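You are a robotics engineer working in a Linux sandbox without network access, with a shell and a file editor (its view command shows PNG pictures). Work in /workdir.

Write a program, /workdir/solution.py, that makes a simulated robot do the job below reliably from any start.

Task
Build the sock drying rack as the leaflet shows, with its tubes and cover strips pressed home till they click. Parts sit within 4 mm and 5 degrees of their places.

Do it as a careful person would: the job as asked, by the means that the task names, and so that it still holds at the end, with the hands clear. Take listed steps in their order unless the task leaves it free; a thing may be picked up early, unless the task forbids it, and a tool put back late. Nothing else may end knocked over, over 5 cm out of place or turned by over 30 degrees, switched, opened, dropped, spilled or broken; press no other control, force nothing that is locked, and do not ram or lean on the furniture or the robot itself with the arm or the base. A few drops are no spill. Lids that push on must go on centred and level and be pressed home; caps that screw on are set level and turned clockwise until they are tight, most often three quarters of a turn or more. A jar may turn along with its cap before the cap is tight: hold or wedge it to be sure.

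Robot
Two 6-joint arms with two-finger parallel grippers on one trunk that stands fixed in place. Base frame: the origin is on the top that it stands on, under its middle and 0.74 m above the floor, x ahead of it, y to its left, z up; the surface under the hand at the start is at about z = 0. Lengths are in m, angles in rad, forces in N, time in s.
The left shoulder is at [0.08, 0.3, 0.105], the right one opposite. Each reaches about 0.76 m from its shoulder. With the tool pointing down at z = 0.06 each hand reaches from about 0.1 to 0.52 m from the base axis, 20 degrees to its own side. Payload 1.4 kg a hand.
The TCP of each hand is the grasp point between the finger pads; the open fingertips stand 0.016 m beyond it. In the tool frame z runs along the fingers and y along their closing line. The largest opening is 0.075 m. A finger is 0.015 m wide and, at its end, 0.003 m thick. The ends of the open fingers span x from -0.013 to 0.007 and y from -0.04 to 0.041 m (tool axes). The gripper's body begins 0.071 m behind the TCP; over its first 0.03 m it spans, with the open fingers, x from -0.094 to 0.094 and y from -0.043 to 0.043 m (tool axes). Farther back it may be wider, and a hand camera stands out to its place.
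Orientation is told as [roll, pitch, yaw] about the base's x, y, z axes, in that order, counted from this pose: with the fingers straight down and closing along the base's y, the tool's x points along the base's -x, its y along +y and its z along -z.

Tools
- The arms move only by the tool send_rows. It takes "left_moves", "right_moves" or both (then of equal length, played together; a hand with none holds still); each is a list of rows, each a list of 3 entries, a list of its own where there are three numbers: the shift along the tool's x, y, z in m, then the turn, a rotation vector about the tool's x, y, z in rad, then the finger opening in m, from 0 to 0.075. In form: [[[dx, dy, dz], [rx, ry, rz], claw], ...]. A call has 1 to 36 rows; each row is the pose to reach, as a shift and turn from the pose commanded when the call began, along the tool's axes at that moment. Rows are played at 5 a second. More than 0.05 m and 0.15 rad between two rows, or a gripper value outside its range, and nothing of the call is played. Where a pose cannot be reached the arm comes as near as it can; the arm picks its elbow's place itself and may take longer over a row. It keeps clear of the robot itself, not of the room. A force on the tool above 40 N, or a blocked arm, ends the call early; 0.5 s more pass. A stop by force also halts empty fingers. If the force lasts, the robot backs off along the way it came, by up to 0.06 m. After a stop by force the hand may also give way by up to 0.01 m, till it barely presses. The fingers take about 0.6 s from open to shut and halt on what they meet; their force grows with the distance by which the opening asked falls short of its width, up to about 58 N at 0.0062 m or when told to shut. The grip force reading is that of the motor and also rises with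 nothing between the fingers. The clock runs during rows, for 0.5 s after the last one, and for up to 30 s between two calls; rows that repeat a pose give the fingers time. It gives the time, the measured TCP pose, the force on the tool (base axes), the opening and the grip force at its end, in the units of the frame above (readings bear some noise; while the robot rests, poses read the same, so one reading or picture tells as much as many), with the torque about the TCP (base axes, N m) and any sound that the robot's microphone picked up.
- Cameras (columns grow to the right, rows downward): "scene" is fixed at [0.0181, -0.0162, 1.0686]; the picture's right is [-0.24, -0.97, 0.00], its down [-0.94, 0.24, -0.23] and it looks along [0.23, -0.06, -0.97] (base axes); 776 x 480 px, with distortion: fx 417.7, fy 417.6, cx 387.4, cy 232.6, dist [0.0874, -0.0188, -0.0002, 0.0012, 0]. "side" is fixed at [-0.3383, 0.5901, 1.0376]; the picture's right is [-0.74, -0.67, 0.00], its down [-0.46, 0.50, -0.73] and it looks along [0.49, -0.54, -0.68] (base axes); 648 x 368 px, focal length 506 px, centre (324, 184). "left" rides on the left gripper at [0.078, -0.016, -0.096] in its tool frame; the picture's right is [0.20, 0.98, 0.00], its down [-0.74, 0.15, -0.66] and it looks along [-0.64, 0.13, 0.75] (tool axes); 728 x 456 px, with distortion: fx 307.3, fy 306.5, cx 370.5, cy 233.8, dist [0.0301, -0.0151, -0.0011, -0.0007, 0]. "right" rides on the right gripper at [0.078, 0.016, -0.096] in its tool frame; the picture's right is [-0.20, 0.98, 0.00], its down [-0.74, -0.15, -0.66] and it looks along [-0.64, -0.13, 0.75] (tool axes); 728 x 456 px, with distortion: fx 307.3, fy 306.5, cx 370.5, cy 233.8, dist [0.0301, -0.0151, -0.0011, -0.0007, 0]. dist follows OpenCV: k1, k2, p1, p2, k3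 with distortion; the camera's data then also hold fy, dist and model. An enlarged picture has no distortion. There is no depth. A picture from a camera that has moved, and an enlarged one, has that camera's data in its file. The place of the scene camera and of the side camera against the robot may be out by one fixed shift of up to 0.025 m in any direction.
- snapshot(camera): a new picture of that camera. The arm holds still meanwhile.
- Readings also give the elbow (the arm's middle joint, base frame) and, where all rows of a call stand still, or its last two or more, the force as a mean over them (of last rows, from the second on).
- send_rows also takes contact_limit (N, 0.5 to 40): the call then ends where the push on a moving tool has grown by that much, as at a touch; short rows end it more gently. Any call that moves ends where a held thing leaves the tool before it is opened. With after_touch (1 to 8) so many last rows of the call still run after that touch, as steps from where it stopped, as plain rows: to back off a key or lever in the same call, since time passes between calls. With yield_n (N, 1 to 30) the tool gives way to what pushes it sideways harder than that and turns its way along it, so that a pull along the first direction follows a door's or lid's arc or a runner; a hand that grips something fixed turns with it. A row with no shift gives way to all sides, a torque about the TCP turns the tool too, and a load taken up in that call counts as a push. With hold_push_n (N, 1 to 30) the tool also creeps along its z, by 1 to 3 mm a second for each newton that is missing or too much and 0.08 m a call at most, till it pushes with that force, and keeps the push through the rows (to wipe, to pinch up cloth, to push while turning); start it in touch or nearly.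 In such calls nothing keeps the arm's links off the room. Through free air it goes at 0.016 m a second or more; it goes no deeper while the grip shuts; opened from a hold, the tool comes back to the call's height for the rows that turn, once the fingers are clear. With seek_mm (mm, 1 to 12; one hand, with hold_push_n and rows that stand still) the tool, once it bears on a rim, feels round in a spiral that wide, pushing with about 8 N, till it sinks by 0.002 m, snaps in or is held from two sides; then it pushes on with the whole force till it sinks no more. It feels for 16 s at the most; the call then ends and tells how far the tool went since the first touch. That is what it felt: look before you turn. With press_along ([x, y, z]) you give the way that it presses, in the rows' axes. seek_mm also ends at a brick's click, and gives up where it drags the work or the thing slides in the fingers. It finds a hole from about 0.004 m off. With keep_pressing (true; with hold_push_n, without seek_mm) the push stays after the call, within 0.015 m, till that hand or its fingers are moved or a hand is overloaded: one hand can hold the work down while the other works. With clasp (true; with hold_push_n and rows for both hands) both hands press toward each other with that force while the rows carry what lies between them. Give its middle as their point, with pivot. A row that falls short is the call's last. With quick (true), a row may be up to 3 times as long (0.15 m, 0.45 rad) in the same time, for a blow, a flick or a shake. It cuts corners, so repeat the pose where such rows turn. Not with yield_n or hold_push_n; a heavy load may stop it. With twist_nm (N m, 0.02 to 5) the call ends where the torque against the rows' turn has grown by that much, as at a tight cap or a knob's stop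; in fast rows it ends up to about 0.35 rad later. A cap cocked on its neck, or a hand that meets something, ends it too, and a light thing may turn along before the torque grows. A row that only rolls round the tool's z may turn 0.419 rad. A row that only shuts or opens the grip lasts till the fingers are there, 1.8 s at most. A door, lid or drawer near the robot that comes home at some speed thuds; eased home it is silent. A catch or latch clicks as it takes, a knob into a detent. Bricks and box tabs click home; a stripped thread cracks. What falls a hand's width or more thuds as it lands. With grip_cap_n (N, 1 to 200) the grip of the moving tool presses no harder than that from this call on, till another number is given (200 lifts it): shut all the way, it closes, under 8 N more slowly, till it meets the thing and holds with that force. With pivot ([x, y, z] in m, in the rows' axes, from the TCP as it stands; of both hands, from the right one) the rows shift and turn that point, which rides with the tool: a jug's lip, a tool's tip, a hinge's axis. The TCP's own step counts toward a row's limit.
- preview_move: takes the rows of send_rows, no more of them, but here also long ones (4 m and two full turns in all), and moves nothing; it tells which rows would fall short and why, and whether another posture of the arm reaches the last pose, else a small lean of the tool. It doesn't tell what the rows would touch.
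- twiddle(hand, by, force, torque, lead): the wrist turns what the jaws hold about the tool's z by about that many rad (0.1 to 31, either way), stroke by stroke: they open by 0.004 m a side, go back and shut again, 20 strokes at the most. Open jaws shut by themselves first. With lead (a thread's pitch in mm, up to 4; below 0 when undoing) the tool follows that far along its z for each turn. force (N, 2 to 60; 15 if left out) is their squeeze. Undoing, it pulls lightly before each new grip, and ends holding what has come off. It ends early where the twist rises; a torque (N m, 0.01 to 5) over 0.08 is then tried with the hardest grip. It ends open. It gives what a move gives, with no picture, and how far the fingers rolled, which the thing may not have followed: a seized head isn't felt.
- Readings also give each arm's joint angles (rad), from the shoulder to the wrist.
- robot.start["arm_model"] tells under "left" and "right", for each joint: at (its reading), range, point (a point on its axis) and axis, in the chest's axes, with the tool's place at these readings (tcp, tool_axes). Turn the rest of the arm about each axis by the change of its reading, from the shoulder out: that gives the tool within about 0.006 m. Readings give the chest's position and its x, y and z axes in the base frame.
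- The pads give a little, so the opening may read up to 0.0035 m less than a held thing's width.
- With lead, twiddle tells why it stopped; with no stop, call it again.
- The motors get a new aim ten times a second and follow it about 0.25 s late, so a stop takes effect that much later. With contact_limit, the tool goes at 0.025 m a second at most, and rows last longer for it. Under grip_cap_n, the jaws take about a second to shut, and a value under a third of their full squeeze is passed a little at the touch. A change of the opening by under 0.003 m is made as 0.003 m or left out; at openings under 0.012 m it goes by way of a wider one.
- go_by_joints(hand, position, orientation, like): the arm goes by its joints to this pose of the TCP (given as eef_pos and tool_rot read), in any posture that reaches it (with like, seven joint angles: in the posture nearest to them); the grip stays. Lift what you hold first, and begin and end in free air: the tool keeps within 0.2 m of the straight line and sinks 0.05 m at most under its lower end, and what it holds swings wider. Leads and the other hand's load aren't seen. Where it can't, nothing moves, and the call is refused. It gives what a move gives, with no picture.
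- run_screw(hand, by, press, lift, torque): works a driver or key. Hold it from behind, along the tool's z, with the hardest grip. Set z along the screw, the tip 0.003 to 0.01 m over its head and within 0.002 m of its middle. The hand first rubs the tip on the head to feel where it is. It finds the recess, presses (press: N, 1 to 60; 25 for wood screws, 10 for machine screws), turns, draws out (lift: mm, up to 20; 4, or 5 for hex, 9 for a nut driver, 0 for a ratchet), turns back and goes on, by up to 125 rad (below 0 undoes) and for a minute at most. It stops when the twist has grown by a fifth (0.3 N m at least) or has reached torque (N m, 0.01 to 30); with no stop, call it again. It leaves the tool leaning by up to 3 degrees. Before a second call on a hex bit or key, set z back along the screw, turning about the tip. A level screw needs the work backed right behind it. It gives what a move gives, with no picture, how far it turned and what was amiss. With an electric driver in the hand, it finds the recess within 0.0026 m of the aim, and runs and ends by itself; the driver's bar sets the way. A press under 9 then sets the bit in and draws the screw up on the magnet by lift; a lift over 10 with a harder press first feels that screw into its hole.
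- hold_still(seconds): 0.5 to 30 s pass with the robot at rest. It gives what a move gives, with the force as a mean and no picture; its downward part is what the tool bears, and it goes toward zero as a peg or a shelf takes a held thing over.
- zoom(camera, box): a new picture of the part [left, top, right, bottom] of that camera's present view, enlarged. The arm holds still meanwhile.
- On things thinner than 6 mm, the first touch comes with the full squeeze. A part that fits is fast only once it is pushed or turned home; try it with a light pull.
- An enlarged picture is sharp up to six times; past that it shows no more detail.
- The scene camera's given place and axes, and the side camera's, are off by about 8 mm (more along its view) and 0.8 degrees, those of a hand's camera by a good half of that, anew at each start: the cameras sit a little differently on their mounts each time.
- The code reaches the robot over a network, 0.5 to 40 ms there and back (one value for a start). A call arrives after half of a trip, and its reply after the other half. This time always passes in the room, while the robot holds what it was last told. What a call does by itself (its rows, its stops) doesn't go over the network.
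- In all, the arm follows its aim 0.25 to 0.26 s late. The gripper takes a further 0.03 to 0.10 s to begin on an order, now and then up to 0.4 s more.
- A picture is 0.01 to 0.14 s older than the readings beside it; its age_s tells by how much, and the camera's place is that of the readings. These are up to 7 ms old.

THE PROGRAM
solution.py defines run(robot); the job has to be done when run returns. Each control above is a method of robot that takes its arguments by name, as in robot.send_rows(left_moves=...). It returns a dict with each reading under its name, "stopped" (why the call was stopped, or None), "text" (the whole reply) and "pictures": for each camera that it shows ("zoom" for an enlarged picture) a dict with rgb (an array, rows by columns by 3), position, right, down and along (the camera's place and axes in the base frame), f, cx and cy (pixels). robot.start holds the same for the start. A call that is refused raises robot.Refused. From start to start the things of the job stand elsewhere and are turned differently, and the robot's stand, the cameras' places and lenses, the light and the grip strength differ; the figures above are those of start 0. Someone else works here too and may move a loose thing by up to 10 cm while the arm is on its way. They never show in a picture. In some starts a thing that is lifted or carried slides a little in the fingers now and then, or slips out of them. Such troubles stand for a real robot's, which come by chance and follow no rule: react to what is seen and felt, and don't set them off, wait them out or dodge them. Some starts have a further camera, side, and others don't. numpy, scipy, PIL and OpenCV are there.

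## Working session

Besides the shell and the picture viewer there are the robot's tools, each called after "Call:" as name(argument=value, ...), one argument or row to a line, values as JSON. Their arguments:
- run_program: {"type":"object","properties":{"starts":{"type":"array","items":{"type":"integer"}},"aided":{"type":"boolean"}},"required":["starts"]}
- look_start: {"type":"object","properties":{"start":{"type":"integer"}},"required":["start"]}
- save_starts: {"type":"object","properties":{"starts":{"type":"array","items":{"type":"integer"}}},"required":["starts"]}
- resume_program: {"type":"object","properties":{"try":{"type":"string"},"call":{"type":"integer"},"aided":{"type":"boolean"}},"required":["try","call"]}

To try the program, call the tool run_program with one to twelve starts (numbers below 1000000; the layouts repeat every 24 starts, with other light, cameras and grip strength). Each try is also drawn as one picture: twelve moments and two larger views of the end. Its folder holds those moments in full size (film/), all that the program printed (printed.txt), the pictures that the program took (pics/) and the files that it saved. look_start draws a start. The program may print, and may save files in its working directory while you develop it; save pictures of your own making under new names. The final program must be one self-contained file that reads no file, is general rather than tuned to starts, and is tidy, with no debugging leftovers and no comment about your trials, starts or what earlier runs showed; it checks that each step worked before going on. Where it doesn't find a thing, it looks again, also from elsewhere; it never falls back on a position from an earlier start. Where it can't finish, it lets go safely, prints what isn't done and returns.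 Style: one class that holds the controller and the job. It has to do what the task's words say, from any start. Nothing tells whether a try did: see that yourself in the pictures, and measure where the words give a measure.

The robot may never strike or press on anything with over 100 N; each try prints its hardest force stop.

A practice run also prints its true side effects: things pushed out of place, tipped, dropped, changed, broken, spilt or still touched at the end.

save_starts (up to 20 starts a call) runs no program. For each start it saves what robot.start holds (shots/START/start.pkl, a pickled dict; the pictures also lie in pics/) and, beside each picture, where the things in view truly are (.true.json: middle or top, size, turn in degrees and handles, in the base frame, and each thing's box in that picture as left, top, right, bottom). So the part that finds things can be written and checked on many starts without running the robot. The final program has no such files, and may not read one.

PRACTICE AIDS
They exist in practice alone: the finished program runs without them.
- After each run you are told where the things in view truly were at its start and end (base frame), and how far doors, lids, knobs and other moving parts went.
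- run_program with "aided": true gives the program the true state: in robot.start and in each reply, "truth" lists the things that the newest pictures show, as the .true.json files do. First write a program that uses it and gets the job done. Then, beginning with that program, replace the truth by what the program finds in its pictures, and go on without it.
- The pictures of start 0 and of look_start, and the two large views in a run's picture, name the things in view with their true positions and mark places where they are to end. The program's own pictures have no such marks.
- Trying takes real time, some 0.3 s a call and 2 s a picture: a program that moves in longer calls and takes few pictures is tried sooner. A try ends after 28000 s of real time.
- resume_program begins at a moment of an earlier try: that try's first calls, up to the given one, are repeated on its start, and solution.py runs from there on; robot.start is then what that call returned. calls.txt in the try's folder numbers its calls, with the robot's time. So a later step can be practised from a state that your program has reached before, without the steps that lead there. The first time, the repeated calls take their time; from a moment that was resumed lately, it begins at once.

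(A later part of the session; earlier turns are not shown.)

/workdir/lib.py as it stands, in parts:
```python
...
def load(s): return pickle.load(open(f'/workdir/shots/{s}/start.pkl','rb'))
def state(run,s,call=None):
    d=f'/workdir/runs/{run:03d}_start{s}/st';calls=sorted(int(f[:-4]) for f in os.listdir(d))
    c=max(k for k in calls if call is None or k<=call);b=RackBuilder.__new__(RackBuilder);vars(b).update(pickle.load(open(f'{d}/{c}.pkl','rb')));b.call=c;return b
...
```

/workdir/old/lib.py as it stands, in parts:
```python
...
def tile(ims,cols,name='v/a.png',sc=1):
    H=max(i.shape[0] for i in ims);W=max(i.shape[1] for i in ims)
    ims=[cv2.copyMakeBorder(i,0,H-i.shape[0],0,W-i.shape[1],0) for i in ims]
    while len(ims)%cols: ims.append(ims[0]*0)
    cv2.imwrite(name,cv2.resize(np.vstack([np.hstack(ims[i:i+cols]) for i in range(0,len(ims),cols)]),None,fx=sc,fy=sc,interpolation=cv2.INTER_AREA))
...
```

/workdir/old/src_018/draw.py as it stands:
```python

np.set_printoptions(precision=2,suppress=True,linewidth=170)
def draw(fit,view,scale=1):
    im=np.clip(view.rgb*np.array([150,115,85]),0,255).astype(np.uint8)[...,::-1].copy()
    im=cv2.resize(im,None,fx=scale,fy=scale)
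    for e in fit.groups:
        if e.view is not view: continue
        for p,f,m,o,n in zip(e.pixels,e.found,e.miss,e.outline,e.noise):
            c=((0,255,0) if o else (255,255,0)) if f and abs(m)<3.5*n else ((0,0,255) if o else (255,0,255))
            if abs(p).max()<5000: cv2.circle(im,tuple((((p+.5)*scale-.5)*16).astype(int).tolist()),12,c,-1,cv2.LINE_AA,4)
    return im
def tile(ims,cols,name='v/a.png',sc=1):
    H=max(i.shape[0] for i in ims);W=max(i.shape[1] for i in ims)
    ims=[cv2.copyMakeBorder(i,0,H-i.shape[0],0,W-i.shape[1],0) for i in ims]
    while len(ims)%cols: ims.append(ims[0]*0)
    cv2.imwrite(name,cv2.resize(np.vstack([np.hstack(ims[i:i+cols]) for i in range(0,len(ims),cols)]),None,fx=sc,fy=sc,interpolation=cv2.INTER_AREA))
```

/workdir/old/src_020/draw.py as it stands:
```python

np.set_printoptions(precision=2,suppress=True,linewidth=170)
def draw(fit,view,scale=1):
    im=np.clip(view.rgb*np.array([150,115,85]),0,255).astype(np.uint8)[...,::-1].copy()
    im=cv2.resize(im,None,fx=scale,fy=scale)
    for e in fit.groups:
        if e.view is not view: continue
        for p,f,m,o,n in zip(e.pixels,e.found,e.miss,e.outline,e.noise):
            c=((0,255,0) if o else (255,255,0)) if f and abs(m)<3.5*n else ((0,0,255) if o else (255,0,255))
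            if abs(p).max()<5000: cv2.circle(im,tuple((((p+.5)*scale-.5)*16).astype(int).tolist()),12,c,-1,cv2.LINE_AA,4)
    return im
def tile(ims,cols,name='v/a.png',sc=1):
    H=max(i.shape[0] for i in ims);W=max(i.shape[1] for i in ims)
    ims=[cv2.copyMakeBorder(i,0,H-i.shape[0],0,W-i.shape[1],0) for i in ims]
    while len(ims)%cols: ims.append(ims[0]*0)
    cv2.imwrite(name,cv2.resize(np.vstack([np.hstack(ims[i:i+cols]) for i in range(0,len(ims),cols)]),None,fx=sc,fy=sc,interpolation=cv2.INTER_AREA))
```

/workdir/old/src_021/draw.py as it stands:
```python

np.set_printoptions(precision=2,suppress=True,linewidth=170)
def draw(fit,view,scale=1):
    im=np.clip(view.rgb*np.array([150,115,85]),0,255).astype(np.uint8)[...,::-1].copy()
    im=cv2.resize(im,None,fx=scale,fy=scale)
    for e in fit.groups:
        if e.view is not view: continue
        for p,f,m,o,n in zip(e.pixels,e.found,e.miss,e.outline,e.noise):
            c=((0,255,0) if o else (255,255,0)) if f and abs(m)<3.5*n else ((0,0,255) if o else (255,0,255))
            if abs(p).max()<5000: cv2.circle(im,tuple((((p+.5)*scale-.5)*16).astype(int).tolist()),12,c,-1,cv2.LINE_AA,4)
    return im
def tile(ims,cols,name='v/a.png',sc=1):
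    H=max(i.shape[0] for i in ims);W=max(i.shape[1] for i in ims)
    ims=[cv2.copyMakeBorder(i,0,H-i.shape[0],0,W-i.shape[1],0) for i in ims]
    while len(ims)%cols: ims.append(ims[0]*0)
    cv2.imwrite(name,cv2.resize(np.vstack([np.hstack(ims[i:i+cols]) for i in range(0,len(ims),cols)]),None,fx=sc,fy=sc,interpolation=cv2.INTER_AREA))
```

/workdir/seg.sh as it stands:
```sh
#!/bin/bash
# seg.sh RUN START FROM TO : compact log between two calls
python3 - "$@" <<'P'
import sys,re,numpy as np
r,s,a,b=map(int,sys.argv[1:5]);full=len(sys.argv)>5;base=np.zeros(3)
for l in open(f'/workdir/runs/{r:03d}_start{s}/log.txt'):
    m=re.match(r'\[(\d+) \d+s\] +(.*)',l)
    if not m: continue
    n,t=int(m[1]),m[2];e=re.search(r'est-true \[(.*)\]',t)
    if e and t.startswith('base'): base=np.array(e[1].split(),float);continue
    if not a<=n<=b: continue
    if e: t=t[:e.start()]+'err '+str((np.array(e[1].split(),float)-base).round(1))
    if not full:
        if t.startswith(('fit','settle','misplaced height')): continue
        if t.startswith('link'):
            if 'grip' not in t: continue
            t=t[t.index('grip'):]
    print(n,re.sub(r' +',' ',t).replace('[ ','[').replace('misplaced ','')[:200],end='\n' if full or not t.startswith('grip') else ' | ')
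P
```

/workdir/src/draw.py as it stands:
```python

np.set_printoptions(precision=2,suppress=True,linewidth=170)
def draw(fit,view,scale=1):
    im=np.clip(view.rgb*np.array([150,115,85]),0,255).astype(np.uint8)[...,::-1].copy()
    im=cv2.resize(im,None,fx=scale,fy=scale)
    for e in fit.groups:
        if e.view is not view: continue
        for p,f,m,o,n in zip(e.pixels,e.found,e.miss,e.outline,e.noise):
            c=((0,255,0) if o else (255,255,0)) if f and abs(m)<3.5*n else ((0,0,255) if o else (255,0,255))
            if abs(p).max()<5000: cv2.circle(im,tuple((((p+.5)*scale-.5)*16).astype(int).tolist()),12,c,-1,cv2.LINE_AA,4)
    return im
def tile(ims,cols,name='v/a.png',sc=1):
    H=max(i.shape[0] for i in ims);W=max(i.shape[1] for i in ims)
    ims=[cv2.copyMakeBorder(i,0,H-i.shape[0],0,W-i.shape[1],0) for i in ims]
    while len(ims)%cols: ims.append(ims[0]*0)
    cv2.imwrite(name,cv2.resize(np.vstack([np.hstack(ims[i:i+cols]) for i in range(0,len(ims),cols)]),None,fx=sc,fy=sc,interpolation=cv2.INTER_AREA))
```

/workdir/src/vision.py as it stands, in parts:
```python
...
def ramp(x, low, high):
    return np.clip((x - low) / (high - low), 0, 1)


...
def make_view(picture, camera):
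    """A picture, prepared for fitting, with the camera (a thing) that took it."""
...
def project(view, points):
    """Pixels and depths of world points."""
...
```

```bash
cd /workdir && ./seg.sh 24 203 224 262 | cut -c1-150; sed -n 232,238p runs/024_start203/calls.txt | cut -c1-200; echo; ./seg.sh 24 210 158 196 | cut -c1-150 | grep -v "try tube 0 "
```

```text
224 base [0.1 0.1 0. -0.2 0.1 -0.5]
224 tube true [170. -143. 86.] tilt 0 err [0.7 0.5 -0. ]
224 tube true [394. -154. 86.] tilt 0 err [0.4 -1.6 -0. ]
224 tube true [386. -306. 86.] tilt 0 err [-0.5 -1.3 0. ]
224 tube true [163. -295. 86.] tilt 0 err [-1.2 0.8 0.1]
224 ==== PICK right rail [300.9 -583.8 23.5] grasp [60. 0. 33.] 38.0
224 turn [0. 0. 180.] q [-84. 31. 191. 43. 44. 62.] guard [228.1]
228 rail true [303. -578. 24.] tilt 0 err [-3. -0.9 -0.5]
228 pick rail [-0.1 -0. -0. -0.1 0. -0. ]
232 glide [-1.2 1.2 -2.4 2.1 6.1 1.5] F [-1.7, 1.9, 0.9] gap 0.0418
234 STOPPED stopped in row 7 (right hand): the held thing left the tool; the commanded pose is now the measured one
234 TEXT send_rows ['stopped in row 7 (right hand): the held thing left the tool; the commanded pose is now the measured one']
235 !! TROUBLE RuntimeError: stopped in row 7 (right hand): the held thing left the tool; the commanded pose is now the measured one IN ['assemble', '
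236 !! LOSE rail [299.5 -584. 72.5]
238 base [0. 0. 0. -0.2 0.1 0. ]
239 base [0. 0. 0. -0.2 0.1 -0.1]
241 ALIGN rail rail [33. 9. 0. -0. -0. -94.2]
241 rail [0.2 -0. -0. -0.4 0. -5.7]
241 try rail 0.06 [160.1 -189.5 173.5]
242 ALIGN rail rail [0. -6. 0. -0. -0. 0.]
242 rail [0. 0. 0. -0. 0. 0.]
242 try rail 0.0 [396.7 -236.7 173.5]
243 ALIGN rail rail [0. 3. 0. -0. 0. -0.]
243 rail [-1.8 -1.1 -1.3 -1.4 5.3 13.9]
243 try rail 0.99 [298.8 -585.3 25.9]
244 rail [0.3 1.2 -1.1 2.1 -4.6 -11.3]
244 try rail 0.99 [298.7 -585.3 25.9]
245 ALIGN rail rail [3. -9. 0. -0. 0. 31.4]
245 rail [-2.5 2.9 -0.3 213.6 11.6 -46. ]
245 try rail 0.56 [295.3 -585.6 23.4]
246 ALIGN rail rail [6. 9. -0. 0. -0. -94.2]
246 rail [1.4 3.5 -4.9 -9. 19.8 -67.5]
246 try rail 0.43 [303.1 -593.5 28.4]
247 ALIGN rail rail [0. 3. 0. 0. 0. 31.4]
247 rail [0.3 0.4 -0.6 5. 1.8 -19. ]
247 try rail 0 [401. -778.2 25.6]
248 ALIGN rail rail [0. -9. 0. 0. -0. -94.2]
248 rail [1. -3.3 9.3 -254.8 -55.6 122.1]
248 try rail 0 [403. -780.9 17.8]
249 ALIGN rail rail [-18. 9. 0. 0. 0. 31.4]
249 rail [2.2 4. -7.9 83.5 -27.5 60.9]
249 try rail 0 [418.9 -776.8 24.2]
250 ALIGN rail rail [-27. 9. 0. 0. 0. -62.8]
250 rail [-6.3 -5.2 -2.7 210.8 -25.6 -137.8]
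250 try rail 0.29 [296.5 -703.1 26.1]
251 ALIGN rail rail [-18. -9. 0. 0. -0. 31.4]
251 rail [-4.4 1.6 -3.2 -14.8 105.3 -0.9]
251 try rail 0.17 [294.3 -718.5 19.6]
252 ALIGN rail rail [-21. 9. -0. 0. 0. 94.2]
252 rail [0.2 1.5 -4.4 54.4 35.9 -11.2]
252 try rail 0.22 [305.3 -716.8 22. ]
253 ALIGN rail rail [-15. 0. 0. 0. 0. -0.]
253 rail [2.4 0.5 -0.7 29.7 -15.7 9.7]
253 try rail 0.1 [385.5 -209.5 26.7]
254 ALIGN rail rail [12. 9. 0. -0. 0. 62.8]
254 rail [5.7 -0.5 -1.9 39.9 25.9 11.1]
254 try rail 0.05 [378.5 -240.5 19.5]
255 ALIGN rail rail [15. -9. 0. 0. -0. -0.]
255 rail [-2.1 0. 5.7 -30.7 -16.8 14.1]
255 try rail 0.07 [382.4 -234.9 13.9]
255 locate rail True rail true [301. -579. 24.] tilt 0 err [-3.1 -1.4 1.9]
255 ==== PICK right rail [298.7 -585.3 25.9] grasp [40. 0. 33.] 38.0
255 turn [0. 0. 0.] q [-81. 25. 197. 43. 46. 64.] guard [218.8]
259 rail true [301. -579. 24.] tilt 0 err [-3.4 -1.2 -0.8]
259 pick rail [-0.8 0.3 -2.4 -0.6 0.3 -2.9]
260 glide [-0.7 -0.2 0.9 -0.2 3.4 -3.6] F [0.0, 0.0, 2.2] gap 0.0421
262 glide [-1. 0.7 -4.7 10.6 9.8 -0. ] F [-0.5, 0.1, -3.6] gap 0.0194
262 ==== PLACE rail [-112. 0. 150.] [167.1 -223.2 150. ]
262 turn [0. 0. 0.] q [47. -63. 206. 136. -59. -100.] guard [70.7]
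232 473.7 s send_rows
233 475.3 s send_rows
234 477.5 s send_rows
235 478.2 s go_by_joints
236 479.7 s hold_still
237 484.7 s send_rows
238 484.7 s snapshot

158 !! TROUBLE RuntimeError: the tube has slipped out of the fingers IN ['assemble', 'advance', 'place', 'travel', '_dropping', 'play']
159 !! LOSE tube [380.7 -173.2 308.8]
162 base [0. 0. -0. -0.1 0.1 -0. ]
163 base [-0. 0. 0. 0. 0.1 -0.1]
165 tube [-0.1 0.3 -0. -2.2 -13.9 -0. ]
165 try tube 0.38 [185.3 -369.8 86. ]
166 tube [-0.5 0.1 -0. -8.1 -10.7 -0. ]
166 try tube 0.3 [227.9 -150. 86. ]
167 tube [-0.2 -0.6 0. 13.3 -4. -0. ]
167 try tube 0.19 [500.2 -545.9 85.2]
168 tube [0. 0. -0. -0. 0. 0.]
169 tube [-0.5 -2. -1.5 22.1 -0.4 0. ]
169 try tube 0.59 [518.1 -277.7 8.5]
170 tube [-2.2 -11.5 3.5 3.5 -42.3 -0. ]
170 try tube 0.74 [235.9 -407.3 13.6]
171 tube [0. 3. -2.1 -66.9 -20.4 0. ]
171 try tube 0.35 [286.5 -131.4 9.6]
172 tube [-0.4 -3.4 -0.5 34.6 6.4 -0.4]
172 try tube 0.91 [393.5 -236.5 8.5]
173 tube [-0. 6. 4.2 -11.8 -25.6 0. ]
173 try tube 0.5 [196.6 -189.5 10.1]
174 tube [1.1 -1.4 -3.1 -99.7 24.4 -0.1]
174 try tube 0.49 [173. -312.4 9.8]
175 tube [-0.6 -3.2 -1.1 -5.1 19.9 -0. ]
175 try tube 0.67 [367.4 -349.3 9.4]
176 tube [-1.3 -3.7 0.8 74.8 -15.9 -1.6]
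176 try tube 0.18 [-67.5 113.7 10.6]
177 tube [2.9 7. -2.7 89.3 78. -0.2]
177 try tube 0.72 [476.6 -333.2 13.6]
178 tube [2.3 0.5 -1.4 54.4 177.2 0.1]
178 try tube 0.38 [621.2 -360.4 20.7]
179 tube [1.6 5.6 -5.7 39. -37.6 0.2]
179 try tube 0.45 [778.6 -456.2 10.7]
180 tube [-4. -5.2 -0.8 -17.3 -70.9 -0. ]
180 try tube 0.57 [228.3 -396. 206.6]
181 tube [1.2 -2.7 -4. -11.3 -8.7 0. ]
181 try tube 0.61 [270.7 -183.5 196.5]
182 tube [-0.6 -2. 3.9 14.1 29.7 -0. ]
182 try tube 0.53 [341.2 -266.7 195.2]
183 tube [-2.2 2. 0.5 33.5 -14.7 -0. ]
183 try tube 0.55 [170.7 -309.7 200.4]
184 tube [-0.4 6.3 2.5 -13.4 -0.3 0. ]
184 try tube 0.42 [261.3 -189.8 197.5]
184 locate tube True tube true [357. -176. 86.] tilt 0 err [16.6 -59.1 -77.5]
184 tube true [357. -176. 86.] tilt 0 err [1.2 -0.5 -0. ]
184 tube true [316. -396. 86.] tilt 0 err [-0.6 -0.4 0. ]
184 ==== PICK right tube [393.5 -236.5 8.5] grasp [0. 0. 85.] 60.0
184 turn [180. 0. 12.] q [-21. 42. 201. 91. -53. 154.] guard [175.1]
189 tube true [441. -331. 8.] tilt 90 err [-66.9 96.6 -2.9]
189 pick tube [0.6 0.6 -3.2 0.5 0.7 -3.3]
193 glide [0.4 -2.1 9.8 21.9 -7.7 -17.2] F [-7.5, -18.1, 24.5] gap 0.0455
194 !! LOSE tube [394. -235.8 5.1]
194 !! TROUBLE RuntimeError: the fingers missed the tube IN ['assemble', 'advance', 'pick']
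196 glide [1.8 -0.4 0.2 0.7 2.3 -0.4] F [0.8, -0.6, -2.9] gap 0.0208
```

```bash
cd /workdir; cat >> lib.py <<'P'
def pics(run,s):
    d=f'/workdir/runs/{run:03d}_start{s}';out={}
    for n,f in zip(sorted(int(f[:-4]) for f in os.listdir(d+'/rp')),sorted((f for f in os.listdir(d+'/pics') if f.endswith('png') and not f.startswith('000')),key=lambda f:int(f.split('_')[0]))):
        k,a,p,t=pickle.load(open(f'{d}/rp/{n}.pkl','rb'));out[n]=SimpleNamespace(call=k,camera=a['camera'],p=p,truth=t,file=f'{d}/pics/{f}')
    return out
def pic(x): return dict(x.p,rgb=cv2.imread(x.file)[...,::-1])
def around(run,s,call):
    P=pics(run,s);S=[n for n,x in P.items() if x.call=='snapshot' and x.camera=='scene'];return P[max(n for n in S if n<call)],P[min(n for n in S if n>call)]
P
python3 - <<'P'
from lib import *
ims=[]
for s,c in((98,153),(200,231),(204,103),(204,413),(210,158),(207,425)):
    b=state(24,s,c);A,B=around(24,s,c);va,vb=[make_view(pic(x),b.scene) for x in(A,B)]
    t=[x for x in B.truth if x['name']==('drying rod' if s==207 else 'upright tube') and (x['tilt']>30 if s!=207 else .03<x['centre'][2] and x['centre'][2]!=.183)][-1]
    u,v=project(vb,np.array(t['centre']))[0].astype(int);u=np.clip(u,90,vb.size[0]-90);v=np.clip(v,70,vb.size[1]-70);print(s,t['centre'],t['tilt'])
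    D=np.linalg.norm(np.log(vb.rgb/va.rgb),axis=2)
    ims+=[cv2.resize(np.hstack([cv2.imread(B.file)[v-70:v+70,u-90:u+90],cv2.cvtColor(np.uint8(255*ramp(D,0,.5)),8)[v-70:v+70,u-90:u+90]]),None,fx=2,fy=2)]
tile(ims,2)
P
```

```text
98 [0.371, 0.022, 0.024] 97
200 [0.394, -0.163, 0.044] 87Traceback (most recent call last):
  File "<stdin>", line 5, in <module>
IndexError: list index out of range
```

View /workdir/v/a.png

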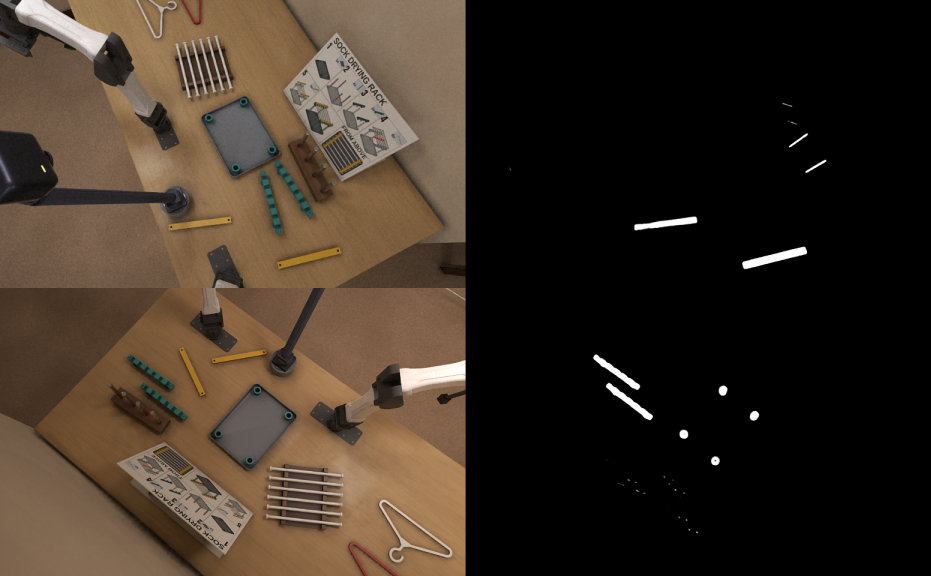

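```bash
cd /workdir && python3 - <<'P'
from lib import *
ims=[]
for s,c,t in((98,153,(.371,.022,.024)),(200,231,(.394,-.163,.044)),(204,103,(.394,-.559,.008)),(204,413,(.346,-.167,.022)),(210,158,(.441,-.331,.008)),(207,425,(.343,-.245,.119))):
    b=state(24,s,c);A,B=around(24,s,c);va,vb=[make_view(pic(x),b.scene) for x in(A,B)]
    u,v=project(vb,np.array(t))[0].astype(int);u=np.clip(u,90,vb.size[0]-90);v=np.clip(v,70,vb.size[1]-70)
    D=np.linalg.norm(np.log(vb.rgb/va.rgb),axis=2);print(s,np.percentile(D,[50,90,99]))
    ims+=[cv2.resize(np.hstack([cv2.imread(B.file)[v-70:v+70,u-90:u+90],cv2.cvtColor(np.uint8(255*ramp(D,0,.5)),8)[v-70:v+70,u-90:u+90]]),None,fx=2,fy=2)]
tile(ims,2)
P
```

```text
98 [0.01 0.03 0.18]
200 [0.03 0.06 0.18]
204 [0.02 0.04 0.16]
204 [0.02 0.04 0.14]
210 [0.01 0.04 0.22]
207 [0.01 0.03 0.25]
```

View /workdir/v/a.png

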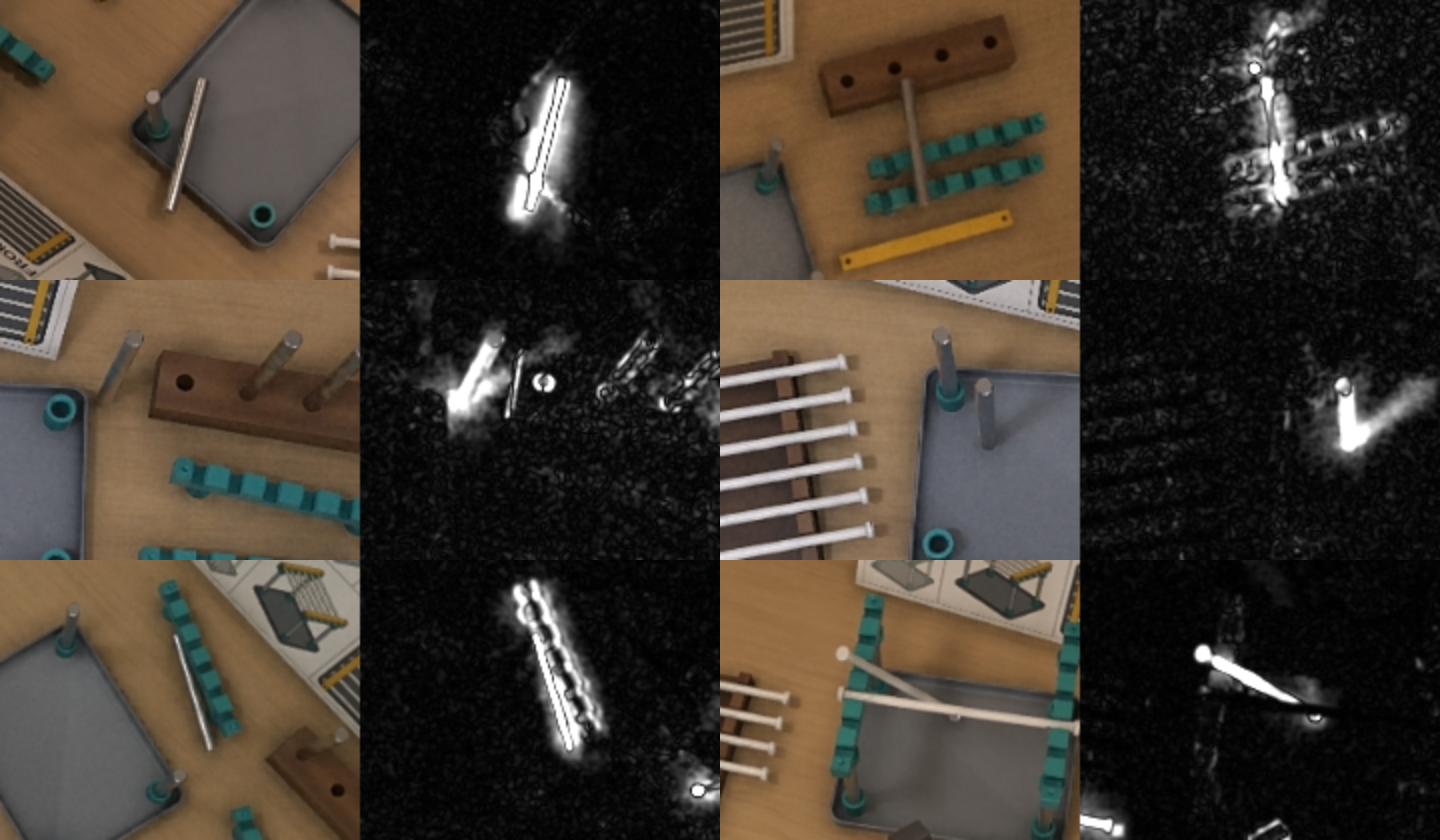

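```bash
cd /workdir; ls; wc -l src/*.py; cat mk.sh
```

```text
__pycache__
brief.sh
e1.py
exp
fin.py
lay.py
lib.py
mk.sh
mk2.sh
mock.py
mont.py
old
pics
reach.py
resume.sh
runs
seg.sh
shots
show.py
solution.py
src
start0
sub.py
t1.py
t10.py
t11.py
t12.py
t13.py
t2.py
t20.py
t21.py
t22.py
t23.py
t24.py
t25.py
t26.py
t27.py
t28.py
t29.py
t3.py
t30.py
t4.py
t5.py
t6.py
t7.py
t8.py
t9.py
tile.py
v
    89 src/dev.py
    16 src/draw.py
   180 src/kin.py
   733 src/main.py
   307 src/plan.py
   284 src/shapes.py
   320 src/vision.py
  1929 total
#!/bin/bash
# mk.sh [dev [extra files]] | final
cd /workdir
if [ "$1" = final ]; then cat src/{kin,shapes,vision,plan,main}.py > solution.py
else shift; cat src/{kin,shapes,vision,plan,main,draw,dev}.py "$@" > solution.py; fi
python3 -m py_compile solution.py && wc -l solution.py
```

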